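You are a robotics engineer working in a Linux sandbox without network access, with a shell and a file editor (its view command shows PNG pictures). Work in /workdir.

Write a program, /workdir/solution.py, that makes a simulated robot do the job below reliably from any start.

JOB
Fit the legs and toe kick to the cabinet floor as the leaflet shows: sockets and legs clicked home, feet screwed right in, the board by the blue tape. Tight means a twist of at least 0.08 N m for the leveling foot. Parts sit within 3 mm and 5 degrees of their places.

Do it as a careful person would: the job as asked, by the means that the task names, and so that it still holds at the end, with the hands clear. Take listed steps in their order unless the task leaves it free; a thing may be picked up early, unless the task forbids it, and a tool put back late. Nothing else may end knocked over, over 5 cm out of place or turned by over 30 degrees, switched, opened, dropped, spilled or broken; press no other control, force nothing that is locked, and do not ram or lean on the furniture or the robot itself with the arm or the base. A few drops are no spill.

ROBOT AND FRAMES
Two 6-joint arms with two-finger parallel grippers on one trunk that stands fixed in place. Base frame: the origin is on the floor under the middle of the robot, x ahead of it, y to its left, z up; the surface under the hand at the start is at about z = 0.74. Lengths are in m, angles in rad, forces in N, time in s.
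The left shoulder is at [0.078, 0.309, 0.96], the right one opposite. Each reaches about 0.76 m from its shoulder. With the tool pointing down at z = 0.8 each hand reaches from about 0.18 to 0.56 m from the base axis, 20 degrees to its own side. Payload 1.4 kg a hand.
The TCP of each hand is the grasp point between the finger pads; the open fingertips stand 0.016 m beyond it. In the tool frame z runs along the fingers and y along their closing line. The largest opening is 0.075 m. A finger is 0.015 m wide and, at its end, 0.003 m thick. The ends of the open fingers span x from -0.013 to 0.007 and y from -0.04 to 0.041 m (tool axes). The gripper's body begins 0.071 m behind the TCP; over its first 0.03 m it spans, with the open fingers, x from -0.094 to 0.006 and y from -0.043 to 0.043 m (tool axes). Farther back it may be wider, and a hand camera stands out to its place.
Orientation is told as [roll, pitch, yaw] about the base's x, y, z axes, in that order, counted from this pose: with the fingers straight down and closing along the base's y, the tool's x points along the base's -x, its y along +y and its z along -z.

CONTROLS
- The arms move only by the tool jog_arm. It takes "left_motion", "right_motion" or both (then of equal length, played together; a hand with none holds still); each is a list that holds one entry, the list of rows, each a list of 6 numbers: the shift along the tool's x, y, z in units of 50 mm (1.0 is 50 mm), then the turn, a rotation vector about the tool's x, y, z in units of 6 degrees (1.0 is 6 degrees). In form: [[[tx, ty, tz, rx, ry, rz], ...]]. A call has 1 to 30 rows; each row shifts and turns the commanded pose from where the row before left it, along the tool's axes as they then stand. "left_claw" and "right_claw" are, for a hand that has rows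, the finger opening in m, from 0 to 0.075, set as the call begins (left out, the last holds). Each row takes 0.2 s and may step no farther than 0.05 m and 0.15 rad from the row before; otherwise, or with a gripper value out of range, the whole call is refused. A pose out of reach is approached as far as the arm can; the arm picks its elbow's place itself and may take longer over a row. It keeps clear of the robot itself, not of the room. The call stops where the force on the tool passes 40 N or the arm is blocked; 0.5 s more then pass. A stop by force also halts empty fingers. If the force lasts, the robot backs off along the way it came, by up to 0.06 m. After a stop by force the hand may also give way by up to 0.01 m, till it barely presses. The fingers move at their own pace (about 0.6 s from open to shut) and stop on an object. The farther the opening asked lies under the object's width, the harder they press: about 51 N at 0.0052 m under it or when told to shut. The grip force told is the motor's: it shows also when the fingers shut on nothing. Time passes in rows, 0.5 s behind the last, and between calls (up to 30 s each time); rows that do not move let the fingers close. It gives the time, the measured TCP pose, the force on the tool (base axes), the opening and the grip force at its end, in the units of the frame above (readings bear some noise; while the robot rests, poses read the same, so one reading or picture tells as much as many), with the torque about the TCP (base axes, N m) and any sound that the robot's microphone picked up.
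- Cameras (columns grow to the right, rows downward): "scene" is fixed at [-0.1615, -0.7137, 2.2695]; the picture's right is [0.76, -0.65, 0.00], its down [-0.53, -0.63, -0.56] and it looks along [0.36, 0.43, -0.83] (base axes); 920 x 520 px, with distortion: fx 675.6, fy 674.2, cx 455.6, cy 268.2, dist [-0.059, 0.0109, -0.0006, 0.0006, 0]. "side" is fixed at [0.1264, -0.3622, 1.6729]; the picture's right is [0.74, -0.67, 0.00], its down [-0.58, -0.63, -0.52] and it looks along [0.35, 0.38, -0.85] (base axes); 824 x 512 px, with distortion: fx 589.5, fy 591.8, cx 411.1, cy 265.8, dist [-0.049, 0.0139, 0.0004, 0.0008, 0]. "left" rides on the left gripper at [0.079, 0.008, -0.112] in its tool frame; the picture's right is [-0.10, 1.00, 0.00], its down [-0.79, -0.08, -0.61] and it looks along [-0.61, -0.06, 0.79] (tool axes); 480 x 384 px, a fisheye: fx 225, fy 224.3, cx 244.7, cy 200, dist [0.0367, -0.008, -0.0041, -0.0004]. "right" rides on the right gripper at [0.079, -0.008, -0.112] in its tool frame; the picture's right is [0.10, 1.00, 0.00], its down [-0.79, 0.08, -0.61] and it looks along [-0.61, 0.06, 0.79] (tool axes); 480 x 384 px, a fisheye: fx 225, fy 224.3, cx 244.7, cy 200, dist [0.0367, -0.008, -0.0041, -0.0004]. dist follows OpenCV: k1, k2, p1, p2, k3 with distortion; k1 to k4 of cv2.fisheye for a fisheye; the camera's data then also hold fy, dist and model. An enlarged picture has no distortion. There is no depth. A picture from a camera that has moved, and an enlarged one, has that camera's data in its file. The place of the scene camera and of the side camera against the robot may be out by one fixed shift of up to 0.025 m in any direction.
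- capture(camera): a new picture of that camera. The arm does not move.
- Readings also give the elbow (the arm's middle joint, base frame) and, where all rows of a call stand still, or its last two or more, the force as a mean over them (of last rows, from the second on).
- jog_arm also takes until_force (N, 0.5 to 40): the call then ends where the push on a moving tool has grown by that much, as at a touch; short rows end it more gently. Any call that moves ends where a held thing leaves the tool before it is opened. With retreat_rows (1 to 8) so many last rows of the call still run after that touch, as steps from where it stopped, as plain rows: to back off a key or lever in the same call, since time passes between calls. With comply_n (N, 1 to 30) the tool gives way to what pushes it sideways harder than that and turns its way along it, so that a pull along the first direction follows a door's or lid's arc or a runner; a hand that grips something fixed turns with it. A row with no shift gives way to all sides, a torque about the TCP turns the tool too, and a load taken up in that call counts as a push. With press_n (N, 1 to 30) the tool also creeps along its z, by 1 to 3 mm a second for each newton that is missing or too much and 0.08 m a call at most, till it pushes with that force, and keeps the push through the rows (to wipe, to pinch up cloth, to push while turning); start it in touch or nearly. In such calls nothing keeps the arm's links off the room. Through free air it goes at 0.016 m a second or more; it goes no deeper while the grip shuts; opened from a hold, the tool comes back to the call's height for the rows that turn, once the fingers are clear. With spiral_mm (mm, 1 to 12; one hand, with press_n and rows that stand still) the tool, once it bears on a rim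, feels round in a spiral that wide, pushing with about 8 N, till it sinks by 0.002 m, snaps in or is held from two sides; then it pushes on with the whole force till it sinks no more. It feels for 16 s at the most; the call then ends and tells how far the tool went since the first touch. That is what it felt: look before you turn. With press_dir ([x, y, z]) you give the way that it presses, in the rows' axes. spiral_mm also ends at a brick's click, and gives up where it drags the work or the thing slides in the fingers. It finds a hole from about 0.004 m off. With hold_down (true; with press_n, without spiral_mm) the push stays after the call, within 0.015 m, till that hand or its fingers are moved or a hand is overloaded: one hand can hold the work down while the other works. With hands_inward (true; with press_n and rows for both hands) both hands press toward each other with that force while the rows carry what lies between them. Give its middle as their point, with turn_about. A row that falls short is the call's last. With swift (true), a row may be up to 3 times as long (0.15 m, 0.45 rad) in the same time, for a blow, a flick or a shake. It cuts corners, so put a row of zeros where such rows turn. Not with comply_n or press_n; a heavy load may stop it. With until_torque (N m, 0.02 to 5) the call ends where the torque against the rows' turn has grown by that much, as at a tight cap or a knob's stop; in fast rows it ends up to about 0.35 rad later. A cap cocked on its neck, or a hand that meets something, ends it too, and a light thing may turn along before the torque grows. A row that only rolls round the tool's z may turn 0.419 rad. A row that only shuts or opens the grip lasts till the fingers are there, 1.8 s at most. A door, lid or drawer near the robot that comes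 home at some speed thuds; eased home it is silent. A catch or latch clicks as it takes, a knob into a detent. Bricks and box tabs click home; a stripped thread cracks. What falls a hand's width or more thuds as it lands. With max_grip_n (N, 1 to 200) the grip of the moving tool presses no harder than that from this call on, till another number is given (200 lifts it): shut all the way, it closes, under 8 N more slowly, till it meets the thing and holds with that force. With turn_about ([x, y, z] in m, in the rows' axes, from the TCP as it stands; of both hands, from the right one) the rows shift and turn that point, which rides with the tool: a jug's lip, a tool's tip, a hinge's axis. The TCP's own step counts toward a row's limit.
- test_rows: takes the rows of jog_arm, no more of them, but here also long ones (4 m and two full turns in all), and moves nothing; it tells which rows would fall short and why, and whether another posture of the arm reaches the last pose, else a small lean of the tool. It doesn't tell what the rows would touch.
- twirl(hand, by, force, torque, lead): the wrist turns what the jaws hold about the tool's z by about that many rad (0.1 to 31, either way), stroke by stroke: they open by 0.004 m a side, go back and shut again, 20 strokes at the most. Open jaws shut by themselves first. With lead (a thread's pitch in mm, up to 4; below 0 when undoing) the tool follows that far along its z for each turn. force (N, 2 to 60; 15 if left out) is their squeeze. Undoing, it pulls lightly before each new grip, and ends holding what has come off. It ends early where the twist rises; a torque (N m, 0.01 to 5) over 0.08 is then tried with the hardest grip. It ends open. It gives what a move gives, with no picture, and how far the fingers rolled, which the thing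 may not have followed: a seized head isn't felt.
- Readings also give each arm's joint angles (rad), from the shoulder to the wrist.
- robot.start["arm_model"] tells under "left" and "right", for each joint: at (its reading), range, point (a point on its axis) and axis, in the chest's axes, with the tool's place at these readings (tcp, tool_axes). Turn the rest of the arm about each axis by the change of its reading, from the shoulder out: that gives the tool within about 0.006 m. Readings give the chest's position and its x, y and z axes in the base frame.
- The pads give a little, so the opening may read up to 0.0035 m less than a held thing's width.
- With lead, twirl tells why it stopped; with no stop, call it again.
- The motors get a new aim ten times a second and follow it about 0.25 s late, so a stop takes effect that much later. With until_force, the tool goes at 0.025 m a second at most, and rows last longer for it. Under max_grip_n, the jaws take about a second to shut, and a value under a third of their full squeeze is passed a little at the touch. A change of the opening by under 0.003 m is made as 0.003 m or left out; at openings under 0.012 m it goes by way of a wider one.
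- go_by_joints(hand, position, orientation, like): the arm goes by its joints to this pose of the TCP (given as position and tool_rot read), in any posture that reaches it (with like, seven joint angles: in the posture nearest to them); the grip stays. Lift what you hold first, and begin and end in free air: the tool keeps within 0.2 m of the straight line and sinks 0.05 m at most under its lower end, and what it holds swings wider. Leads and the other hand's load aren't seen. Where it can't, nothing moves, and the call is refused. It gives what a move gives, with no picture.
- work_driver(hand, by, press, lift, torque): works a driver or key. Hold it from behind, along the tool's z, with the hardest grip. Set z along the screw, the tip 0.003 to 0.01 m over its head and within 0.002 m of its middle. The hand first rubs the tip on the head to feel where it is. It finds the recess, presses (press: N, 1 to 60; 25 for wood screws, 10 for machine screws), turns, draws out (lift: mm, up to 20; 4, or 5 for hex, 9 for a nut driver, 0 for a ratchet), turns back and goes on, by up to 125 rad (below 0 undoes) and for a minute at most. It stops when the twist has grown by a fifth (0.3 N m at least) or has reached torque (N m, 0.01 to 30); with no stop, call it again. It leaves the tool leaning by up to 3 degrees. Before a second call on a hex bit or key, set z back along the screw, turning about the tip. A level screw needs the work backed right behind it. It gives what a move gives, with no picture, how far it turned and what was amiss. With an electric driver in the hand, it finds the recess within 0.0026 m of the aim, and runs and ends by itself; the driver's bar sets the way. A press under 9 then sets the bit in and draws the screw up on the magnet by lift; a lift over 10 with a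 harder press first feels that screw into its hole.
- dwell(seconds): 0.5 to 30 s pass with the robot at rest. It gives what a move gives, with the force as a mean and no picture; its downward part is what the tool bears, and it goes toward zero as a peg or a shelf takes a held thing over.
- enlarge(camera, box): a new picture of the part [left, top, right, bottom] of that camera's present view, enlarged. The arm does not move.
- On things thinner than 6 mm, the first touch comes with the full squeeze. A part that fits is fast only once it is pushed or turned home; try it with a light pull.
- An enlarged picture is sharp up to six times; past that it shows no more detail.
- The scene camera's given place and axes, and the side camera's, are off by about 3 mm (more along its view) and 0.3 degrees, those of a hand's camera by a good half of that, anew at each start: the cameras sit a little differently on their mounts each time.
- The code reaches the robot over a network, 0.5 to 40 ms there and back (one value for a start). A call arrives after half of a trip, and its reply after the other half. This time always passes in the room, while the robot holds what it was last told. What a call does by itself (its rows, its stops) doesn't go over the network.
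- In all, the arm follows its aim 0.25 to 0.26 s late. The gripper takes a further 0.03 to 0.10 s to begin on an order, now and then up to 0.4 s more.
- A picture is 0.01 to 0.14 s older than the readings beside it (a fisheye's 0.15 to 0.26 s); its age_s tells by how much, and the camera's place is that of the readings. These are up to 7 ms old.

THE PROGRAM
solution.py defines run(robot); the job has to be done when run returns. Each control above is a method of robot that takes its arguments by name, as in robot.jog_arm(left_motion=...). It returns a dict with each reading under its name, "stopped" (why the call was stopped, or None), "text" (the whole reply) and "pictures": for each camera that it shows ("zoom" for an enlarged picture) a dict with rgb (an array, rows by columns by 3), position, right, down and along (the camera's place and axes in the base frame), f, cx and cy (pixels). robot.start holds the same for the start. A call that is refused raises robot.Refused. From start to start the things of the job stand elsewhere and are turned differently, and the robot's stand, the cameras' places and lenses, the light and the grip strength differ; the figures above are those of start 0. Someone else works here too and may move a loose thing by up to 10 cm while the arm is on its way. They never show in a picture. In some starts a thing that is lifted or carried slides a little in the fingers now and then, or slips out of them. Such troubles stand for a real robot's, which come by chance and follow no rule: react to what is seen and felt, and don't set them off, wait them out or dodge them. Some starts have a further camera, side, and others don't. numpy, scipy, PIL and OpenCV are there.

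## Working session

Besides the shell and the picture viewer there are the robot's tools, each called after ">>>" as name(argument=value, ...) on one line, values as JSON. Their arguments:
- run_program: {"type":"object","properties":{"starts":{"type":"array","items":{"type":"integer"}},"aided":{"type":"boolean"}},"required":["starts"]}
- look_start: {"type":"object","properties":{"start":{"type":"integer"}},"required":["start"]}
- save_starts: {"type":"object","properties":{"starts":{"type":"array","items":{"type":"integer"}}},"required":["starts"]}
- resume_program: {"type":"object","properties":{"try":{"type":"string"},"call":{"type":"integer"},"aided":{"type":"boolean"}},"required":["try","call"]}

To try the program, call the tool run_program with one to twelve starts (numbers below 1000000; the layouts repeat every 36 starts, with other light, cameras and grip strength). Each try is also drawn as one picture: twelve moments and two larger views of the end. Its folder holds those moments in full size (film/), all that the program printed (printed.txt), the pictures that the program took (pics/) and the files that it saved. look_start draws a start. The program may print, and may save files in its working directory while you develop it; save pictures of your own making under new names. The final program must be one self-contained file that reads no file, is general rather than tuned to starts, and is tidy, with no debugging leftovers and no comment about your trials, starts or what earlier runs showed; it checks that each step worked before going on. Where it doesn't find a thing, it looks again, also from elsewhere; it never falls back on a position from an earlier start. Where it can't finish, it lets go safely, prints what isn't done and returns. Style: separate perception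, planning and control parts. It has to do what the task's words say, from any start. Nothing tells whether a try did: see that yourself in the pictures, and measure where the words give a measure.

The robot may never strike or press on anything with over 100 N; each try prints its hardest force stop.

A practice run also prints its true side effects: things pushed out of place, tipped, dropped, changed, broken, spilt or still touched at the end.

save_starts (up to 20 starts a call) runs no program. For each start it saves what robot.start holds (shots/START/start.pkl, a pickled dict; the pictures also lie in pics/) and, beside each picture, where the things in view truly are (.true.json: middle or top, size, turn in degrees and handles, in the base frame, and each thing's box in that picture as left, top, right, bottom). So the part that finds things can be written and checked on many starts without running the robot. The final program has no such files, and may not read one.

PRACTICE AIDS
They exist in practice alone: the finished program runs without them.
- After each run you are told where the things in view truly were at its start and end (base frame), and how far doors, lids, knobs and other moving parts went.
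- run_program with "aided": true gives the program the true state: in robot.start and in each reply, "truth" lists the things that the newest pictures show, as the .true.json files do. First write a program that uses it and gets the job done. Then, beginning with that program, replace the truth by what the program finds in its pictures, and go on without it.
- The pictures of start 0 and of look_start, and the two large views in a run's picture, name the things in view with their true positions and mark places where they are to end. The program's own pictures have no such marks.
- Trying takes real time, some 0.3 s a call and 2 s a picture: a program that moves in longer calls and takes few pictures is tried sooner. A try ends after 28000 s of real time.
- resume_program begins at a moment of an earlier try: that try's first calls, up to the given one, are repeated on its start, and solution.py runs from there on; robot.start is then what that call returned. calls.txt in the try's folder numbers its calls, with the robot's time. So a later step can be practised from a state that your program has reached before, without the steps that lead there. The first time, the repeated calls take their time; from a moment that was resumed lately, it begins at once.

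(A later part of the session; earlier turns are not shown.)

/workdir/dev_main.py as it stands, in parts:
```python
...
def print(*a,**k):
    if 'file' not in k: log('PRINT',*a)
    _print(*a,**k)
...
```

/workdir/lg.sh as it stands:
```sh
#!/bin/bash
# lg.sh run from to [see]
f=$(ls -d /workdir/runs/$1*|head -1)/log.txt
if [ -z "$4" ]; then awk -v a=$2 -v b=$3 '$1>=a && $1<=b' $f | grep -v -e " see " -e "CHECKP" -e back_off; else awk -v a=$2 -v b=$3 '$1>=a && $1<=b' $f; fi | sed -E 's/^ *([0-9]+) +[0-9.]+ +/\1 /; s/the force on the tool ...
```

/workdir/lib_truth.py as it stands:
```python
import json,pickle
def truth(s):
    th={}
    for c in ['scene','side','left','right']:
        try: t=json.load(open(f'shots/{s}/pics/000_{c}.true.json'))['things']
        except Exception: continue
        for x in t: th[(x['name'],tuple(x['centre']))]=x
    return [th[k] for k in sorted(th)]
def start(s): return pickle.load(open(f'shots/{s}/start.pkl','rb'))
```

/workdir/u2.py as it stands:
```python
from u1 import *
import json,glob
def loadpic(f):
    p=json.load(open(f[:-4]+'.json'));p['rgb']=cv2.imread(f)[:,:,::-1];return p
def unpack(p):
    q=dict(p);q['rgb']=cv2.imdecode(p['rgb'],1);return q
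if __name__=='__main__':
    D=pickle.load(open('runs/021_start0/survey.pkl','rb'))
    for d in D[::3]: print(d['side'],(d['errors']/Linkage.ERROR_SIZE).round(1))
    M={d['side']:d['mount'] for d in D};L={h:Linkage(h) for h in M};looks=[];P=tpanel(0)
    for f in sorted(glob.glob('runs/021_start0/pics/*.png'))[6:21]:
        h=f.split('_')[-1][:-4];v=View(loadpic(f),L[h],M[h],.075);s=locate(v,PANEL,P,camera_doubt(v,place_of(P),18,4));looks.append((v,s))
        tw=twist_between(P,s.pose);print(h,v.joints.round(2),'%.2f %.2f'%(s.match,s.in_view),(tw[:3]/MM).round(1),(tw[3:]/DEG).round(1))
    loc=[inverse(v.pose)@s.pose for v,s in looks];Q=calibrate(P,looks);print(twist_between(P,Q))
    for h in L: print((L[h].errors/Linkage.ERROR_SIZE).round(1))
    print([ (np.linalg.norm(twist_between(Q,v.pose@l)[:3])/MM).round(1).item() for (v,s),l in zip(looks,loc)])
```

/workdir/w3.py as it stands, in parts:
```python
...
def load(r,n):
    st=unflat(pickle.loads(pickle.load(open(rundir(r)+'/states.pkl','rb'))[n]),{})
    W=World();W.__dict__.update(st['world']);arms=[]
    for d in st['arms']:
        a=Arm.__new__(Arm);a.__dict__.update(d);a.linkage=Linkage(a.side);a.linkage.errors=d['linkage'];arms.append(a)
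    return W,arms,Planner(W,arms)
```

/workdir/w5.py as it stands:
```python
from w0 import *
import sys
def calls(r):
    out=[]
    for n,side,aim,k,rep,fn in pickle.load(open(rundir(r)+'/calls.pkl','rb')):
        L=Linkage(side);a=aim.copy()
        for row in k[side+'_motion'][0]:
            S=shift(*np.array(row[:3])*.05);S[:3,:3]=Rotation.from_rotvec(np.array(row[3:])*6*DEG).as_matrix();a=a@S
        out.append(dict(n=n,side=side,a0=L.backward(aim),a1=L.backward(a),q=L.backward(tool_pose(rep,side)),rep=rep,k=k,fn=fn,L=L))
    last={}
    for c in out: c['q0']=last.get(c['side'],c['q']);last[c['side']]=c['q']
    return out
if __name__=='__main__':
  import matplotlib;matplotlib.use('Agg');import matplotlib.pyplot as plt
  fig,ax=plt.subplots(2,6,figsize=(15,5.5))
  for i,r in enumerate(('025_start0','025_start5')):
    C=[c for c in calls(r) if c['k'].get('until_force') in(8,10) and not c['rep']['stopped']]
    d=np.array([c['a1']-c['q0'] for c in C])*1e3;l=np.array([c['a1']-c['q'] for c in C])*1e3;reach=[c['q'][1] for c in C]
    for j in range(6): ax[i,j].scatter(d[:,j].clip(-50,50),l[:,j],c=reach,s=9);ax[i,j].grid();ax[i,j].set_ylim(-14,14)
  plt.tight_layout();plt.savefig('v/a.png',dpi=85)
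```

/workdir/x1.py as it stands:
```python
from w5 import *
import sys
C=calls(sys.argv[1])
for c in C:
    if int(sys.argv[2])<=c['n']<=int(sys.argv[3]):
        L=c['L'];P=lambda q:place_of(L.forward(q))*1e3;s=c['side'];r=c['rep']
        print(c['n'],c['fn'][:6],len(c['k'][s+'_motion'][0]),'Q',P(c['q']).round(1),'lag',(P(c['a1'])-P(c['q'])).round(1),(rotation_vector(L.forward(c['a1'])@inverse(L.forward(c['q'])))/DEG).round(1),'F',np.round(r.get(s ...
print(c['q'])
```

View /workdir/v/a.png

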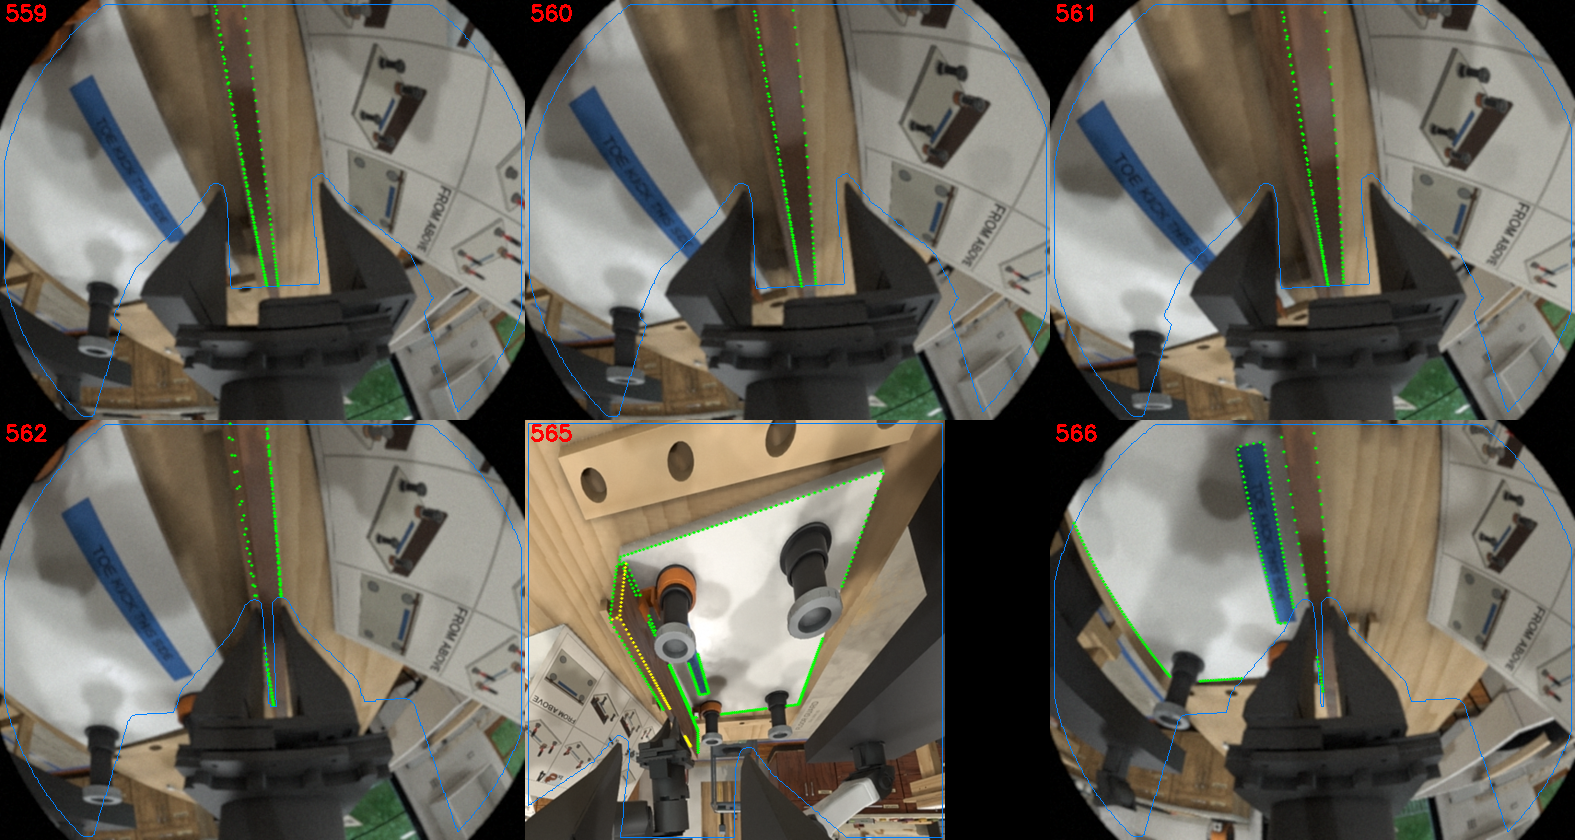

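```bash
cd /workdir; ./lg.sh 029_start4 425 500 | cut -c1-140; echo; ./lg.sh 029_start4 1025 1065 1
```

```text
426 go > -21.0/12N wig d -19.1 off[0.9 6.8 0.0][0.1 1.7 2.1] F[1. 2. -1.] T[ 0.01 -0.03 -0.02] cam[-3.4 -2.0 -1.8][-0.3 0.3 0.5]
428 go > -19.1/12N d -18.5 off[0.3 6.8 0.0][0.1 1.7 2.1] F[-1. -1. 0.] T[0.02 0. 0. ] cam[-3.2 -2.4 -1.4][-0.2 0.3 0.4]
429 go > -18.5/5N d -31.0 off[9.7 1.9 0.0][-1.1 -2.8 0.1] F[0. -0. -1.] T[0.02 0.05 0.03]
431 go > -31.0/10N d -33.4 off[2.0 4.1 0.0][-0.7 -0.1 1.2] F[1. 1. -1.] T[-0.02 -0.02 0.01] cam[-2.7 -3.3 -1.6][-0.2 0.2 0.2]
433 go > -33.4/15N d -25.7 off[-6.6 7.4 -0.0][0.1 3.2 2.4] F[0. 0. -0.] T[-0.01 -0.02 -0.04] cam[-3.0 -3.6 -2.1][-0.3 0.3 0.3]
435 go > -25.7/20N d -8.5 off[-14.3 10.9 -0.0][1.3 6.4 3.6] F[-0. 1. 1.] T[-0.01 0.02 -0.01] cam[-3.9 -2.6 -2.1][-0.3 0.4 0.5]
437 go > -8.5/25N d 3.0 off[-8.0 7.7 -0.0][0.8 5.0 3.1] F[-4. 2. 14.] T[0.03 0.12 0.02] cam[-3.3 -2.7 -0.0][-0.6 -0.0 0.5]
439 go > 3.0/30N d 7.6 off[-3.6 1.8 -0.0][-1.1 3.7 2.0] F[-6. 4. 26.] T[ 0.13 0.3 -0.05] cam[-0.7 -0.9 4.0][-0.1 -1.1 0.6]
441 go > 7.6/35N d 9.3 off[-2.1 -1.8 -0.0][-1.8 3.2 1.4] F[-4. 3. 33.] T[ 0.09 0.35 -0.02] cam[0.2 0.2 5.6][-0.1 -1.4 0.4]
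443 go > 9.3/35N d 9.4 off[-1.2 -2.9 -0.0][-2.1 2.9 1.1] F[-4. 4. 32.] T[ 0.01 0.31 -0.05] cam[0.4 0.8 6.1][-0.1 -1.3 0.4]
447 go > -42.4/12N wig d -48.2 off[6.0 0.3 0.0][-4.0 0.7 3.0] F[0. 0. -0.] T[-0.01 0.01 0. ] cam[-1.4 -0.6 -1.4][-0.5 0.2 -0.1]
449 go > -48.2/12N d -53.3 off[6.0 0.9 0.0][-3.9 0.6 3.1] F[0. -0. -2.] T[ 0.02 -0.03 0.01] cam[-1.8 -1.1 -2.0][-0.5 0.2 -0.1]
450 go > -53.3/5N d -72.4 off[10.0 0.2 0.0][-3.2 -3.5 0.6] F[-0. 0. 1.] T[-0.02 -0.01 0.04]
452 go > -72.4/10N d -81.8 off[4.6 0.3 0.0][-4.0 -0.6 1.9] F[1. -0. -2.] T[ 0.01 -0.02 0. ] cam[-0.6 -1.5 -2.6][-0.6 0.3 -0.1]
454 go > -81.8/15N d -81.7 off[-0.3 1.4 0.0][-4.5 2.3 3.4] F[1. -1. -2.] T[ 0.01 -0.04 -0.05] cam[-1.6 -0.8 -2.9][-0.6 0.4 -0.2]
456 go > -81.7/20N d -72.1 off[-4.6 2.5 -0.0][-5.0 5.4 5.1] F[-0. -0. -1.] T[-0.07 0. -0.03] cam[-2.4 -2.5 -3.0][-0.5 0.5 -0.0]
458 go > -72.1/25N d -53.0 off[-9.0 2.6 -0.0][-5.4 8.5 6.6] F[-0. 0. 1.] T[-0.03 0.03 0.02] cam[-3.2 -2.0 -3.2][-0.6 0.6 0.2]
460 go > -53.0/30N d -24.1 off[-13.4 1.6 -0.0][-5.9 11.5 7.9] F[-0. 0. 1.] T[-0.05 0.03 -0.04] cam[-5.6 -3.1 -2.5][-0.6 0.7 0.5]
462 go > -24.1/35N d 11.4 off[-16.1 1.4 -0.0][-5.9 14.2 9.5] F[-1. 1. 1.] T[-0.04 0.02 -0.02] cam[-4.4 -3.3 -2.2][-0.3 0.7 0.7]
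463 !force on the tool passed its limit at 50 | None 
464 go > 11.4/38N d 26.1 off[-7.6 -1.7 -0.0][-6.8 11.8 7.9] F[-0. 0. 1.] T[ 0.02 0.02 -0.03] cam[-5.6 -5.1 -0.5][-1.0 0.3 -0.7]
464 let_go left 0.0520
470 PRINT Setback: the leg did not go right home.
474 check_panel
479 find_missing
482 take left leg@[369.3 325.6 797.8]/0 c0.9 lean10 al10 final
486 close_in > [-0.0 -0.5 1.1][0.1 -0.2 0.1]
487 grip > w 30.9
489 insert left left plain 1.2000
494 gauge > [1.7 2.0 42.2][-0.0 -1.1 -0.0] rl0.4 T:l(-2 1 87 t0 y-45) s(-1 0 9 t1 y-4)
497 gauge > [1.0 -0.1 31.5][0.3 -0.2 -0.0] rl0.2 T:l(0 0 76 t1 y-45) s(-1 0 9 t1 y-4)
500 gauge > [0.6 -0.4 29.8][0.2 -0.3 -0.0] rl0.2 T:l(0 0 74 t1 y-45) s(-1 0 9 t1 y-4)

1026 stroke > 1155 tw 0.17 add 0.15
1027 grip > w 50.0
1028 swing > @96 F[2. -2. 16.] T[-0.03 0.01 0.21]
1029 swing > @108 F[-1. 1. 15.] T[-0.09 0. 0.24]
1030 swing > @120 F[2. -1. 15.] T[-0.13 0. 0.22]
1033 stroke > 1275 tw 0.22 add 0.19
1034 see #463 panel m0.99 d0.99 v0.38 [-0.0 0.2 -0.0][-0.0 0.0 -0.0]
1035 see #464 foot m0.77 d0.77 v1.00 [0.2 -0.0 -0.5][0.0 0.0 0.0]
1035 foot_height > h 0.4 off[-0.3 -0.1] T:s(0 -0 8 t0 y126) l(0 -0 45 t0 y-55) f(0 -0 80 t0 y-137)
1035 miss > @0 [0.9 2.2 0.7][0.0 0.0 0.2]
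1036 CHECKPOINT foot left plain
1036 take right foot@[615.4 -96.1 758.1]/1 c5.6 lean56 al55 final
1039 see #465 foot m0.78 d0.78 v1.00 [3.2 5.5 -1.4][0.6 -0.2 0.2]
1041 see #466 foot m0.67 d0.67 v1.00 [-3.3 -0.9 0.7][0.1 0.0 0.1]
1043 see #467 foot m0.69 d0.69 v1.00 [-0.9 -3.3 0.9][1.6 -1.8 0.2]
1045 see #468 foot m0.78 d0.77 v1.00 [1.5 2.4 -0.7][0.3 0.0 0.3]
1047 see #469 foot m0.83 d0.83 v1.00 [0.3 0.4 -0.7][-0.7 1.1 0.2]
1047 close_in > [-0.2 -0.6 0.1][0.8 -1.2 -0.1]
1048 grip > w 49.5
1050 see #470 foot m0.80 d0.80 v0.76 [-3.6 -3.4 1.5][2.1 -3.6 -0.2]
1050 see #470 foot m0.81 d0.81 v0.76 [-3.8 -3.6 1.5][2.1 -3.7 -0.3]
1050 insert right left plain 1.2000
1050 PRINT Setback: the foot sits awry in the hand.
1050 back_off left
1052 back_off right
1055 check_panel
1057 see #471 panel m1.00 d1.00 v0.76 [0.2 -0.1 -0.0][-0.2 -0.1 -0.2]
1057 put_aside right
1057 set_down right
1060 see #472 panel m0.94 d0.94 v0.31 [-1.7 6.3 3.4][0.6 0.2 -0.6]
1064 !force 
1064 let_go right 0.0705
```

```bash
cd /workdir; ./lg.sh 029_start4 385 426 | cut -c1-150; python x1.py 029_start4 410 426 | cut -c1-170
```

```text
387 take left leg@[458.9 537.3 757.2]/90 c11.5 lean24 al70 final
391 close_in > [-0.2 -0.5 0.9][-0.7 -0.2 -0.2]
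392 grip > w 30.3
394 insert left left plain 0.5000
399 gauge > [-1.4 -3.1 41.3][-3.7 -4.4 -0.0] rl0.7 T:l(2 -5 86 t2 y-109) s(0 -2 9 t0 y-3)
402 gauge > [0.9 -1.4 34.9][-0.2 -0.9 0.0] rl0.7 T:l(1 -1 80 t7 y-109) s(0 -2 9 t0 y-3)
405 gauge > [-0.2 -0.3 29.3][-0.5 -0.2 -0.0] rl0.2 T:l(0 -2 74 t8 y-109) s(0 -2 9 t0 y-3)
406 go > 12.3/0N d 9.4 off[3.4 -1.8 0.0][-0.6 -1.3 -0.6] F[1. -0. 2.] T[-0.04 -0.06 -0.01]
407 !force 
407 go > 30.3/0N d 13.5 off[3.7 -1.7 0.0][-0.4 -1.5 -0.8] F[3. 2. -2.] T[-0.08 -0.13 -0.04]
408 go > 13.5/5N d 14.7 off[0.3 0.3 0.0][0.3 0.3 -0.6] F[3. -4. 1.] T[-0.16 -0.26 -0.01]
410 go > 14.7/10N d 15.2 off[-0.4 0.4 -0.0][0.4 0.5 -0.2] F[4. -2. 7.] T[-0.23 -0.38 0.01] cam[3.4 -2.0 1.6][-0.2 -0.5 -0.7]
412 go > 15.2/15N d 15.9 off[-1.0 0.0 -0.0][0.1 0.8 -0.2] F[3. -3. 15.] T[-0.1 -0.2 -0.02] cam[3.6 -1.7 2.2][-0.2 -0.8 -0.7]
414 go > 15.9/20N d 16.3 off[-0.8 0.3 -0.0][-0.2 0.9 -0.2] F[4. -2. 15.] T[-0.11 -0.3 -0.01] cam[3.9 -1.9 1.9][-0.3 -0.9 -0.6]
416 go > 16.3/25N d 15.8 off[-0.3 0.6 0.0][-0.1 0.8 -0.2] F[5. -2. 14.] T[-0.24 -0.3 0.02] cam[3.5 -2.1 1.4][-0.4 -0.7 -0.6]
418 go > 15.8/30N d 15.4 off[0.3 1.0 0.0][-0.0 0.7 -0.1] F[4. -2. 14.] T[-0.25 -0.31 0. ] cam[3.0 -2.5 1.0][-0.5 -0.7 -0.6]
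420 go > 15.4/32N d 15.4 off[0.5 1.1 0.0][0.0 0.6 -0.2] F[4. -2. 14.] T[-0.2 -0.29 -0.02] cam[2.9 -2.6 0.8][-0.5 -0.6 -0.6]
422 go > 15.4/32N d 15.4 off[0.5 1.1 0.0][0.0 0.6 -0.2] F[4. -3. 14.] T[-0.24 -0.33 -0.03] cam[2.9 -2.6 0.8][-0.5 -0.6 -0.6]
426 go > -21.0/12N wig d -19.1 off[0.9 6.8 0.0][0.1 1.7 2.1] F[1. 2. -1.] T[ 0.01 -0.03 -0.02] cam[-3.4 -2.0 -1.8][-0.3 0.3 0.5]
411 bear 4 Q [309.2 335.2 827.9] lag [-18.9   7.7 -22.7] [3.6 7.7 2.3] F [ 3. -3. 15.] T [-0.1, -0.2, -0.02] w30.3 
413 bear 4 Q [309.2 335.4 827.1] lag [-26.8   9.6 -29.5] [ 5.1 10.3  2.8] F [ 4. -2. 15.] T [-0.11, -0.3, -0.01] w30.3 
415 bear 4 Q [309.2 335.3 827.2] lag [-35.3  11.6 -36.6] [ 6.3 13.3  3.4] F [ 5. -2. 14.] T [-0.24, -0.3, 0.02] w30.3 
417 bear 4 Q [309.2 335.3 827.2] lag [-44.1  13.5 -42.2] [ 7.5 16.2  3.8] F [ 4. -2. 14.] T [-0.25, -0.31, 0.0] w30.3 
419 bear 3 Q [309.2 335.3 827.1] lag [-47.8  14.3 -44. ] [ 8.  17.4  4.1] F [ 4. -2. 14.] T [-0.2, -0.29, -0.02] w30.3 
421 bear 3 Q [309.2 335.3 827.1] lag [-47.8  14.3 -44. ] [ 8.  17.4  4.1] F [ 4. -3. 14.] T [-0.24, -0.33, -0.03] w30.3 
423 glide 9 Q [320.6 336.2 842.6] lag [ -8.1   1.6 -14.4] [ 2.7  3.1 -0.3] F [-0. -2.  1.] T [0.02, 0.11, 0.04] w30.3 
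424 glide 2 Q [334.5 336.3 863.5] lag [-13.2   0.4 -22.2] [2.1 6.1 0.7] F [0. 0. 1.] T [0.06, 0.04, -0.02] w30.3 
425 bear 25 Q [335.7 341.7 860.7] lag [-14.7   0.6 -22.2] [2.4 6.1 0.7] F [ 1.  2. -1.] T [0.01, -0.03, -0.02] w30.3 
[0.1251 0.7972 1.1683 1.2268 1.3008 1.5826]
```

```bash
cd /workdir; sed -n 413,424p runs/029_start4/calls.txt | cut -c1-260; ./lg.sh 029_start4 387 402 1; python w0.py 029_start4 "[$(./lg.sh 029_start4 387 405 1 | grep -E 'see #[0-9]+ leg' | sed -E 's/.*#([0-9]+).*/\1/' | uniq | tr '\n' ',')]" 4 380
```

```text
413 559.3 s jog_arm
414 559.4 s capture
415 560.2 s jog_arm
416 560.2 s capture
417 561.0 s jog_arm
418 561.0 s capture
419 561.9 s jog_arm
420 561.9 s capture
421 563.1 s jog_arm
422 563.2 s capture
423 565.6 s jog_arm
424 566.5 s jog_arm
387 CHECKPOINT leg left plain
387 take left leg@[458.9 537.3 757.2]/90 c11.5 lean24 al70 final
389 see #183 leg m0.96 d0.96 v0.82 [-0.8 -5.2 1.3][0.9 -0.1 0.4]
391 see #184 leg m0.84 d0.84 v0.95 [-0.2 0.3 -1.1][0.6 -0.0 0.2]
391 close_in > [-0.2 -0.5 0.9][-0.7 -0.2 -0.2]
392 grip > w 30.3
394 see #185 leg m0.96 d0.96 v0.60 [-0.5 -0.3 0.8][0.4 -0.0 0.0]
394 insert left left plain 0.5000
396 see #186 leg m0.98 d0.98 v0.59 [2.2 -1.1 1.0][1.0 0.9 -0.1]
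398 see #187 panel m0.98 d0.98 v0.72 [2.5 2.8 0.5][-0.0 -0.1 0.1]
399 see #188 leg m0.86 d0.86 v0.59 [-0.6 0.4 -0.6][-4.3 -5.6 0.5]
399 see #188 socket m0.83 d0.68 v1.00 [0.6 -0.5 -0.1][-0.3 -0.7 -0.0]
399 gauge > [-1.4 -3.1 41.3][-3.7 -4.4 -0.0] rl0.7 T:l(2 -5 86 t2 y-109) s(0 -2 9 t0 y-3)
401 see #189 panel m0.97 d0.97 v0.57 [-0.8 -0.9 -0.2][-0.0 0.1 -0.2]
402 see #190 socket m0.84 d0.77 v1.00 [0.6 -0.4 -0.2][-0.3 -0.6 0.0]
402 gauge > [0.9 -1.4 34.9][-0.2 -0.9 0.0] rl0.7 T:l(1 -1 80 t7 y-109) s(0 -2 9 t0 y-3)
```

View /workdir/v/a.png

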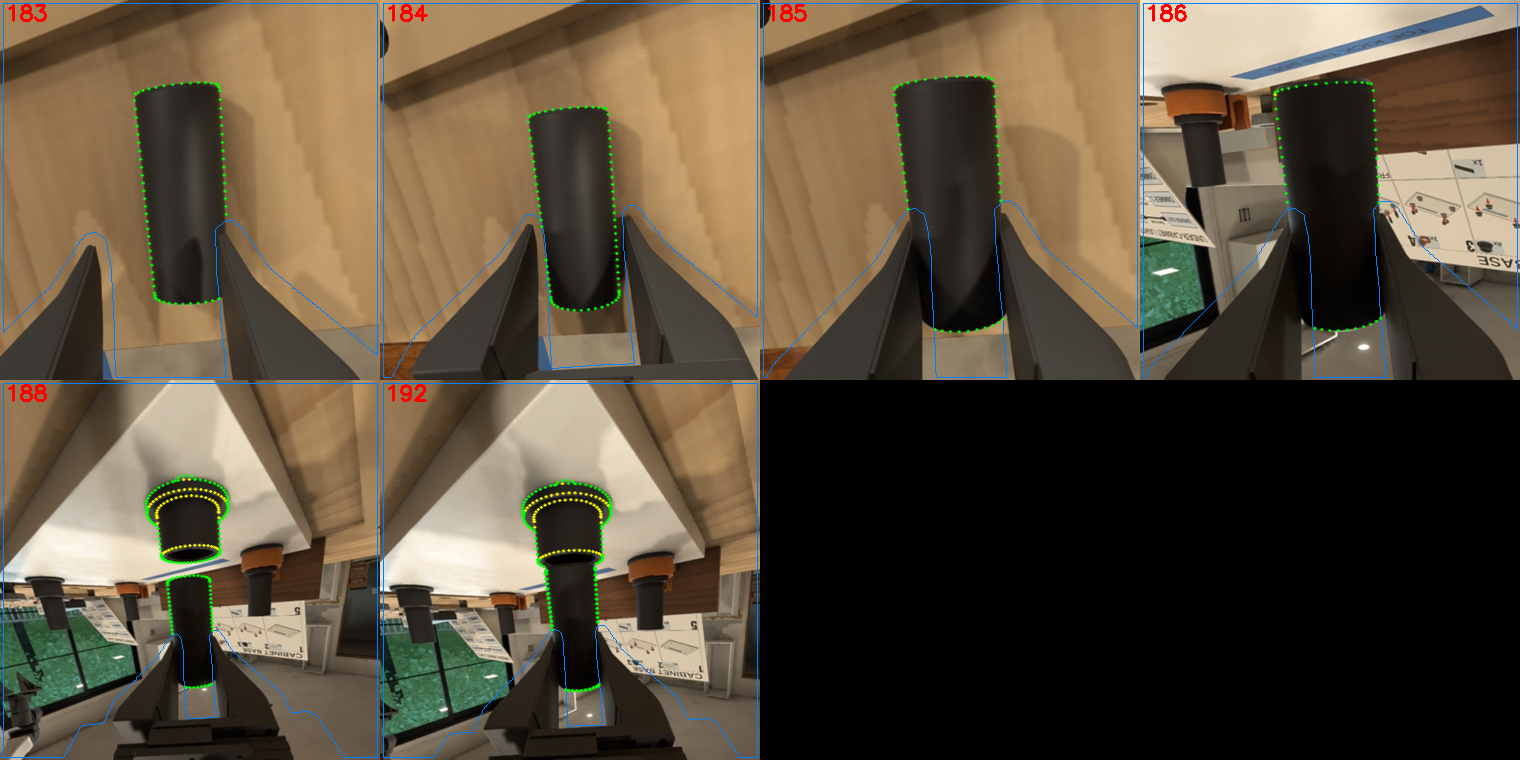

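```bash
cd /workdir; ls runs/029_start3/pics | sed -n '20,32p'; ls runs/029_start3/pics | wc -l; cat w5.py; sed -n 1,40p u2.py | cut -c1-200
```

```text
014_left.png
016_left.json
016_left.png
019_left.json
019_left.png
021_left.json
021_left.png
024_left.json
024_left.png
026_left.json
026_left.png
030_right.json
030_right.png
1200
from w0 import *
import sys
def calls(r):
    out=[]
    for n,side,aim,k,rep,fn in pickle.load(open(rundir(r)+'/calls.pkl','rb')):
        L=Linkage(side);a=aim.copy()
        for row in k[side+'_motion'][0]:
            S=shift(*np.array(row[:3])*.05);S[:3,:3]=Rotation.from_rotvec(np.array(row[3:])*6*DEG).as_matrix();a=a@S
        out.append(dict(n=n,side=side,a0=L.backward(aim),a1=L.backward(a),q=L.backward(tool_pose(rep,side)),rep=rep,k=k,fn=fn,L=L))
    last={}
    for c in out: c['q0']=last.get(c['side'],c['q']);last[c['side']]=c['q']
    return out
if __name__=='__main__':
  import matplotlib;matplotlib.use('Agg');import matplotlib.pyplot as plt
  fig,ax=plt.subplots(2,6,figsize=(15,5.5))
  for i,r in enumerate(('025_start0','025_start5')):
    C=[c for c in calls(r) if c['k'].get('until_force') in(8,10) and not c['rep']['stopped']]
    d=np.array([c['a1']-c['q0'] for c in C])*1e3;l=np.array([c['a1']-c['q'] for c in C])*1e3;reach=[c['q'][1] for c in C]
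    for j in range(6): ax[i,j].scatter(d[:,j].clip(-50,50),l[:,j],c=reach,s=9);ax[i,j].grid();ax[i,j].set_ylim(-14,14)
  plt.tight_layout();plt.savefig('v/a.png',dpi=85)
from u1 import *
import json,glob
def loadpic(f):
    p=json.load(open(f[:-4]+'.json'));p['rgb']=cv2.imread(f)[:,:,::-1];return p
def unpack(p):
    q=dict(p);q['rgb']=cv2.imdecode(p['rgb'],1);return q
if __name__=='__main__':
    D=pickle.load(open('runs/021_start0/survey.pkl','rb'))
    for d in D[::3]: print(d['side'],(d['errors']/Linkage.ERROR_SIZE).round(1))
    M={d['side']:d['mount'] for d in D};L={h:Linkage(h) for h in M};looks=[];P=tpanel(0)
    for f in sorted(glob.glob('runs/021_start0/pics/*.png'))[6:21]:
        h=f.split('_')[-1][:-4];v=View(loadpic(f),L[h],M[h],.075);s=locate(v,PANEL,P,camera_doubt(v,place_of(P),18,4));looks.append((v,s))
        tw=twist_between(P,s.pose);print(h,v.joints.round(2),'%.2f %.2f'%(s.match,s.in_view),(tw[:3]/MM).round(1),(tw[3:]/DEG).round(1))
    loc=[inverse(v.pose)@s.pose for v,s in looks];Q=calibrate(P,looks);print(twist_between(P,Q))
    for h in L: print((L[h].errors/Linkage.ERROR_SIZE).round(1))
    print([ (np.linalg.norm(twist_between(Q,v.pose@l)[:3])/MM).round(1).item() for (v,s),l in zip(looks,loc)])
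```

```bash
cd /workdir; ./lg.sh 029_start5 305 335 1 | cut -c1-130; echo ...; ./lg.sh 029_start5 366 395 1| cut -c1-130;  echo ...; ./lg.sh 029_start5 470 560 | cut -c1-150
```

```text
305 see #152 leg m0.74 d0.74 v0.28 [-0.0 -0.5 -0.1][-0.5 0.0 0.0]
305 see #152 leg m0.74 d0.74 v0.28 [-0.1 -1.4 -0.7][-1.3 0.1 0.1]
305 see #152 socket m0.78 d0.52 v0.34 [-0.9 1.3 -0.1][-0.3 0.1 -0.0]
305 gauge > [0.0 0.5 28.6][0.2 0.6 -0.0] rl0.3 T:c(1 11 20 t0 y2) l(1 0 72 t1 y169) s(1 -1 9 t0 y-50)
306 go > 11.6/0N d 10.9 off[-0.1 -0.1 0.0][0.0 -0.0 0.1] F[0. 0. 1.] T[-0.01 0.04 0.04]
307 !force 
307 go > 29.6/0N d 25.0 off[-0.7 -0.8 0.0][-0.6 0.2 -0.1] F[3. -0. 1.] T[ 0.05 0.03 -0.01]
308 go > 25.0/5N d 26.1 off[0.7 1.0 -0.0][0.1 -0.1 0.1] F[-4. 0. 6.] T[-0.08 -0.01 -0.05]
310 go > 26.1/10N d 26.6 off[0.4 0.7 -0.0][-0.2 0.3 0.2] F[-3. 0. 10.] T[-0.08 0.03 -0.03] cam[0.7 -2.6 -4.4][-1.0 0.1 0.1]
311 ! | snap [[1.5, 0.1, 15.8]]
312 go > 26.6/15N d 27.9 off[0.3 1.1 -0.0][-0.2 -0.2 -0.1] F[1. -0. 16.] T[ 0.14 -0.06 0.02] cam[1.1 -3.1 -4.4][-1.2 0.1 -0.0]
312 let_go left 0.0520
316 CHECKPOINT leg left tape-side
316 take left leg@[605.1 499.3 754.4]/90 c7.3 lean30 al60 final
318 see #155 leg m0.97 d0.86 v1.00 [53.8 -23.4 3.6][0.0 0.3 0.3]
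318 PRINT Setback: the leg is not where the hand can take it.
318 back_off left
320 back_off right
322 check_panel
324 see #156 panel m1.00 d1.00 v0.79 [-2.4 0.8 0.8][-0.2 -0.1 0.0]
324 CHECKPOINT leg left tape-side
324 take left leg@[658.9 475.9 758.0]/90 c8.9 lean40 al50 final
326 see #157 leg m0.99 d0.82 v1.00 [0.9 -1.5 0.8][-0.0 -0.0 -0.2]
328 see #158 leg m0.96 d0.94 v1.00 [-0.5 0.2 0.2][-0.0 -0.0 0.0]
330 see #159 leg m0.96 d0.94 v1.00 [0.1 0.2 0.7][-0.0 -0.0 0.0]
330 close_in > [-0.0 -1.0 -1.4][-0.0 -0.0 -0.1]
331 grip > w 31.3
333 see #160 leg m0.67 d0.67 v0.64 [1.0 -1.7 1.6][1.1 1.9 0.4]
333 see #160 leg m0.87 d0.87 v0.68 [3.6 -1.2 -2.5][6.4 5.1 2.2]
333 insert left left tape-side 1.2000
...
366 !force 
366 let_go left 0.0520
371 see #173 leg m0.87 d0.83 v1.00 [-1.8 -1.1 -1.1][0.9 0.1 0.0]
371 CHECKPOINT leg right plain
371 take left leg@[411.5 187.7 774.4]/90 c4.4 lean40 al50 final
373 see #174 leg m0.93 d0.93 v1.00 [-0.5 0.7 0.9][1.0 0.0 -0.2]
375 see #175 leg m0.73 d0.73 v1.00 [-0.8 -1.9 -0.5][-0.2 0.0 -0.2]
377 see #176 leg m0.75 d0.75 v1.00 [-0.2 -0.4 -0.1][0.2 0.0 -0.1]
379 see #177 leg m0.76 d0.76 v1.00 [-0.3 -0.3 -0.1][1.1 0.0 -0.1]
380 !force 
380 PRINT Setback: something is in the fingers' way to the leg.
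380 back_off left
384 back_off right
386 check_panel
389 see #178 panel m1.00 d1.00 v0.79 [1.9 -1.5 0.6][-0.3 -0.1 0.0]
389 CHECKPOINT leg right plain
389 take left leg@[409.7 185.7 774.6]/92 c6.4 lean37 al55 final
391 see #179 leg m0.91 d0.91 v1.00 [0.5 1.1 0.3][-0.7 -0.0 0.1]
393 see #180 leg m0.81 d0.81 v1.00 [0.4 1.1 0.0][-0.2 -0.0 0.3]
393 close_in > [-0.8 -1.2 1.0][0.5 0.3 -0.4]
394 grip > w 30.3
...
471 go > 31.5/25N d 32.3 off[-4.5 -0.1 -0.0][-0.2 0.8 -1.0] F[4. 0. 15.] T[-0.01 -0.14 0. ] cam[5.2 0.7 3.7][-0.2 -1.3 0.1]
473 go > 32.3/30N d 31.4 off[-3.7 -0.1 -0.0][-0.2 0.7 -1.0] F[3. 1. 15.] T[ 0.03 -0.18 0.03] cam[4.5 0.8 2.7][-0.2 -1.3 0.1]
475 go > 31.4/32N d 31.1 off[-3.3 -0.1 -0.0][-0.2 0.6 -1.0] F[3. -2. 16.] T[-0.03 -0.18 -0.02] cam[4.1 0.8 2.5][-0.2 -1.2 0.2]
477 go > 31.1/32N d 31.1 off[-3.3 -0.1 -0.0][-0.2 0.6 -1.0] F[3. -0. 15.] T[-0.02 -0.21 -0.01] cam[4.1 0.8 2.5][-0.2 -1.2 0.1]
481 go > -14.9/12N wig d -8.0 off[-11.9 0.6 -0.0][-0.2 2.6 -0.8] F[-1. -0. 0.] T[ 0.03 -0.02 0. ] cam[-15.1 -0.7 -3.9][-0.1 0.4 2.2]
483 go > -8.0/12N d -1.6 off[-12.5 0.9 -0.0][-0.2 2.7 -0.6] F[-0. 0. 2.] T[0.04 0.01 0.02] cam[-14.9 -0.7 -3.6][-0.1 0.3 2.2]
484 go > -1.6/5N d -21.2 off[15.3 -1.6 0.1][-0.6 -4.0 -0.8] F[-1. 0. 0.] T[-0.02 0.03 -0.05]
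486 go > -21.2/10N d -22.0 off[-4.3 -0.5 -0.0][-0.6 0.2 -0.7] F[0. 0. -2.] T[ 0.05 -0.02 -0.02] cam[-15.8 -0.6 -4.0][-0.1 0.2 2.1]
488 go > -22.0/15N d -5.1 off[-25.0 -0.4 -0.1][-0.3 5.4 -0.7] F[0. 0. -1.] T[ 0.04 -0.02 0.01] cam[-15.5 -0.4 -4.5][-0.1 0.5 2.2]
490 go > -5.1/20N d 4.0 off[-14.9 0.2 -0.1][-0.1 3.5 -0.6] F[-3. 2. 12.] T[-0.06 0.33 -0.06] cam[-14.6 0.1 -3.3][-0.2 0.1 2.3]
492 go > 4.0/25N d 14.5 off[-13.4 1.6 -0.0][0.0 3.6 -0.7] F[5. -1. 8.] T[ 0. -0.25 -0.03] cam[-9.6 -0.7 -2.1][-0.2 -0.3 1.6]
494 go > 14.5/30N d 21.1 off[-11.3 0.4 -0.0][0.1 3.3 -0.8] F[-13. 1. 33.] T[-0.04 0.18 0. ] cam[-7.2 0.1 4.0][-0.3 -1.4 1.8]
495 !force on the tool passed its limit at 40 | None 
496 go > 21.1/35N d 9.4 off[3.1 0.4 0.0][0.1 -0.3 -0.8] F[-3. 0. 6.] T[ 0.04 0.21 -0.01] cam[-15.5 0.4 -6.7][-0.2 0.9 1.9]
501 go > 17.1/12N wig d 20.0 off[-3.2 -0.4 -0.0][0.4 0.6 -0.1] F[-2. 2. 16.] T[-0.06 -0.18 -0.08] cam[-7.9 0.4 2.6][-0.2 -1.2 2.0]
503 go > 20.0/12N d 22.8 off[-3.9 0.4 -0.0][0.4 0.8 0.0] F[-5. 1. 22.] T[ 0.03 0.21 -0.04] cam[-7.2 -0.3 5.3][-0.2 -1.6 2.0]
504 go > 22.8/5N d 19.8 off[1.7 -0.3 0.0][0.1 -0.8 -0.0] F[-13. 2. 21.] T[-0.05 0.29 -0.1 ]
506 go > 19.8/10N d 18.9 off[0.6 -0.2 0.0][0.1 -0.5 -0.0] F[0. 1. 12.] T[-0.04 -0.38 -0.06] cam[-8.6 0.4 2.0][-0.2 -0.9 2.1]
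508 go > 18.9/15N d 21.9 off[-2.8 0.4 -0.0][0.2 0.5 -0.0] F[3. 0. 14.] T[-0.06 -0.41 0.04] cam[-5.9 0.1 4.4][-0.3 -1.5 2.1]
510 go > 21.9/20N d 25.3 off[-4.7 0.4 -0.0][0.5 0.9 0.1] F[-3. 2. 29.] T[ 0. 0.14 -0.02] cam[-4.9 0.2 7.8][-0.3 -2.1 2.2]
512 go > 25.3/25N d 25.1 off[-3.8 0.9 -0.0][0.3 0.6 0.1] F[-4. 1. 32.] T[-0.02 0.11 0.01] cam[-5.2 -0.4 7.4][-0.3 -2.1 2.1]
514 go > 25.1/30N d 24.1 off[-2.8 1.0 -0.0][0.3 0.4 0.2] F[-3. 1. 32.] T[0. 0.05 0.02] cam[-6.0 -0.3 6.4][-0.3 -1.9 2.1]
516 go > 24.1/35N d 23.1 off[-1.8 0.8 -0.0][0.2 0.2 0.1] F[-3. 2. 32.] T[0.03 0.05 0.01] cam[-6.8 -0.3 5.3][-0.3 -1.7 2.1]
518 go > 23.1/38N d 22.5 off[-1.2 0.8 -0.0][0.2 0.1 0.1] F[-3. 0. 31.] T[ 0.08 -0.01 0.05] cam[-7.3 -0.3 4.9][-0.3 -1.6 2.1]
520 go > 22.5/38N d 22.6 off[-1.2 0.8 -0.0][0.2 0.1 0.1] F[-3. 1. 31.] T[ 0.03 -0.06 0.05] cam[-7.3 -0.3 4.8][-0.3 -1.6 2.1]
520 let_go left 0.0520
523 ! | thud [[-1.2, 1.2, 1.4]]
525 PRINT Setback: the panel is not where it was.
529 check_panel
531 take right foot@[495.8 -212.0 759.1]/0 c1.2 lean28 al28 final
538 close_in > [0.3 1.3 0.3][0.0 0.1 0.1]
539 grip > w 49.6
541 insert right right tape-side 1.2000
544 gauge > [-2.7 -3.1 40.2][-0.1 0.5 -0.0] rl0.2 T:c(1 10 20 t0 y1) l(1 -2 45 t0 y168) s(1 -2 9 t0 y-51) f(3 -3 121 t1 y95)
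547 gauge > [1.8 -0.6 36.2][0.2 0.2 -0.0] rl0.4 T:c(1 10 20 t0 y1) l(1 -2 45 t0 y168) s(1 -2 9 t0 y-51) f(1 1 116 t1 y95)
550 gauge > [-0.1 -1.7 26.0][0.5 -0.8 0.0] rl1.1 T:c(1 10 20 t0 y1) l(1 -2 45 t0 y168) s(1 -2 9 t0 y-51) f(2 0 106 t1 y95)
553 gauge > [0.6 0.9 29.5][0.1 -0.1 0.0] rl1.1 T:c(1 10 20 t0 y1) l(1 -2 45 t0 y168) s(1 -2 9 t0 y-51) f(-1 1 109 t2 y95)
554 go > 13.5/0N d 14.0 off[-0.6 -0.6 0.0][-0.1 0.2 0.1] F[1. 1. 1.] T[-0.03 0.04 0.03]
555 go > 21.5/0N d 20.5 off[-1.1 -1.1 0.0][-0.2 0.1 0.0] F[1. 0. 3.] T[ 0.06 0.02 -0.01]
556 go > 20.5/5N d 20.0 off[-0.8 -1.3 0.0][-0.2 0.3 0.0] F[-1. -1. 8.] T[ 0.07 -0.08 -0.01]
557 go > 20.0/5N d 20.0 off[-0.8 -1.3 0.0][-0.2 0.3 0.0] F[-1. -0. 9.] T[ 0.02 -0.02 0.02]
557 let_go right 0.0705
```

```bash
cd /workdir; ./lg.sh 029_start25 500 600 | grep -v -e "miss >" -e "grip >" -e "swing >" | cut -c1-150; echo ...; ./lg.sh 029_start25 1055 1091 1 | cut -c1-130
```

```text
502 foot_height > h 9.4 off[-0.3 0.7] T:c(-1 12 20 t1 y3) l(-1 0 45 t1 y-61) f(-1 1 89 t1 y-34) s(-1 0 9 t1 y-70)
502 close_in > [-0.0 -0.1 -0.4][-0.1 -0.5 0.3]
523 stroke > 120 tw 0.07 add 0.00
525 foot_height > h 9.4 off[-0.5 -1.3] T:c(-1 11 20 t0 y3) l(-1 0 45 t0 y-61) f(-1 -1 88 t0 y-155) s(-1 0 9 t0 y-70)
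530 stroke > 240 tw 0.03 add 0.01
532 foot_height > h 8.8 off[-0.4 -1.1] T:c(-1 11 20 t0 y3) l(-1 0 45 t0 y-61) f(-1 0 87 t0 y85) s(-1 0 9 t0 y-70)
537 stroke > 360 tw 0.04 add -0.00
539 foot_height > h 7.3 off[-0.6 -0.7] T:c(-1 11 20 t0 y3) l(-1 0 45 t0 y-62) f(-1 0 86 t0 y-36) s(-1 0 9 t0 y-70)
544 stroke > 480 tw 0.04 add 0.00
546 foot_height > h 6.2 off[-0.6 -0.8] T:c(-1 11 20 t0 y3) l(-1 0 45 t0 y-62) f(-1 0 85 t0 y-156) s(-1 0 9 t0 y-70)
551 stroke > 600 tw 0.06 add 0.01
553 foot_height > h 6.6 off[0.1 -0.1] T:c(-1 11 20 t0 y3) l(-1 0 45 t0 y-62) f(-1 0 84 t0 y83) s(-1 0 9 t0 y-71)
553 PRINT Setback: the foot does not follow its thread.
558 check_panel
560 screw right tape-side
563 foot_height > h 6.7 off[-0.5 -0.8] T:c(-1 11 20 t0 y3) l(-1 0 45 t0 y-62) f(-1 0 84 t0 y83) s(-1 0 9 t0 y-71)
566 foot_height > h 5.8 off[-0.4 -1.0] T:c(-1 11 20 t0 y3) l(-1 0 45 t0 y-62) f(-1 0 84 t0 y83) s(-1 0 9 t0 y-71)
566 close_in > [-1.5 -0.1 0.7][0.0 0.0 0.1]
587 stroke > 533 tw 0.01 add 0.01
589 foot_height > h 4.4 off[-0.2 -0.9] T:c(-1 11 20 t0 y3) l(-1 0 45 t0 y-62) f(-1 0 83 t0 y-37) s(-1 0 9 t0 y-71)
594 stroke > 653 tw 0.05 add -0.00
596 foot_height > h 3.0 off[-0.5 -0.9] T:c(-1 11 20 t0 y2) l(-1 0 45 t0 y-62) f(-1 0 82 t0 y-157) s(-1 0 8 t0 y-71)
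...
1055 stroke > 1275 tw 0.25 add 0.18
1056 see #458 panel m0.99 d0.99 v0.42 [0.3 -0.1 0.3][-0.0 -0.2 -0.0]
1057 see #459 foot m0.82 d0.82 v1.00 [-0.7 -0.2 -0.2][0.1 -0.4 -0.0]
1057 foot_height > h 1.8 off[-0.8 -1.1] T:s(-0 0 9 t1 y83) f(-0 -1 80 t1 y-59) l(-0 -1 45 t1 y-75)
1057 miss > @0 [3.1 1.5 -1.4][-0.1 -0.4 -0.2]
1058 CHECKPOINT foot left plain
1058 take left foot@[394.6 675.2 756.1]/56 c5.9 lean12 al55 final
1061 see #460 foot m0.63 d0.59 v1.00 [16.6 8.5 5.4][0.3 0.8 -0.0]
1061 PRINT Setback: the foot is not where the hand can take it.
1061 back_off left
1063 back_off right
1065 check_panel
1068 see #461 panel m0.99 d0.99 v0.75 [0.8 1.0 -0.0][-0.3 0.2 -0.3]
1068 CHECKPOINT foot left plain
1068 take left foot@[411.3 683.7 761.5]/57 c8.9 lean25 al55 final
1070 see #462 foot m0.61 d0.57 v1.00 [18.8 5.8 12.5][0.4 0.4 0.2]
1070 PRINT Setback: the foot is not where the hand can take it.
1070 back_off left
1073 back_off right
1075 check_panel
1078 see #463 panel m1.00 d1.00 v0.75 [0.4 -0.3 -0.0][-0.3 0.2 -0.1]
1078 CHECKPOINT foot left plain
1078 take left foot@[430.1 689.5 774.0]/57 c9.8 lean25 al59 final
1080 see #464 foot m0.62 d0.58 v0.99 [21.7 6.3 9.1][0.3 -3.0 -1.3]
1081 !force on the tool passed its limit at 40 | None 
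1081 PRINT Setback: something is in the fingers' way to the foot.
1081 back_off left
1084 !force 
1084 back_off right
1086 check_panel
1089 see #465 panel m1.00 d1.00 v0.75 [0.1 0.7 -0.1][-0.3 0.2 0.1]
1089 CHECKPOINT foot left plain
1089 take left foot@[451.7 695.7 783.1]/54 c13.6 lean38 al59 final
1091 see #466 foot m0.61 d0.58 v1.00 [1.0 -4.4 2.0][-0.1 5.0 1.9]
1091 PRINT Setback: the foot is not where the hand can take it.
1091 CHECKPOINT end
```

```bash
cd /workdir; grep -n "foot@" runs/029_start25/log.txt | head -8 | cut -c1-120; python - <<'E'
from lib_truth import *
import json,glob
t=json.load(open(glob.glob('/workdir/shots/25/pics/*scene*.true.json')[0]))
T=t['things'] if isinstance(t,dict) else t
for x in T: print(x['name'],x['centre'],x['yaw'],x['tilt'])
E
python w0.py 029_start25 "[459,460,462,464,466]" 5 300
```

```text
13:  86  115.7 foot@[375.5 -48.1 760.8]/1 True
14:  86  115.7 foot@[460.9 -46.9 759.8]/1 True
17:  86  115.7 foot@[523.9 -123.6 760.3]/1 True
18:  86  115.7 foot@[394.6 675.2 756.1]/56 True
353: 462  628.8 take left foot@[375.5 -48.1 760.8]/1 c0.1 lean1 al0 final
634: 737 1014.8 take left foot@[460.9 -46.9 759.8]/1 c0.7 lean20 al20 final
843: 923 1263.3 take right foot@[523.9 -123.6 760.3]/1 c0.2 lean10 al10 final
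982:1058 1492.5 take left foot@[394.6 675.2 756.1]/56 c5.9 lean12 al55 final
cabinet floor [0.343, 0.208, 0.749] -89.0 0
toe kick clip [0.293, -0.177, 0.755] -7.0 0
toe kick clip [0.423, -0.229, 0.755] 13.0 0
toe kick board [0.518, 0.22, 0.784] -90.0 0
leg socket [0.223, 0.488, 0.763] -90.0 0
cabinet leg [0.223, 0.569, 0.756] 154.0 90
leveling foot [0.206, -0.201, 0.759] 23.0 0
leg socket [0.308, 0.488, 0.763] -90.0 0
cabinet leg [0.308, 0.593, 0.78] -60.0 0
leveling foot [0.539, -0.126, 0.759] 10.0 0
leg socket [0.393, 0.488, 0.763] -90.0 0
cabinet leg [0.369, 0.613, 0.756] -84.0 90
leveling foot [0.392, -0.048, 0.759] -90.0 0
leg socket [0.478, 0.488, 0.763] -90.0 0
cabinet leg [0.549, 0.563, 0.756] -28.0 90
leveling foot [0.477, -0.048, 0.759] -90.0 0
```

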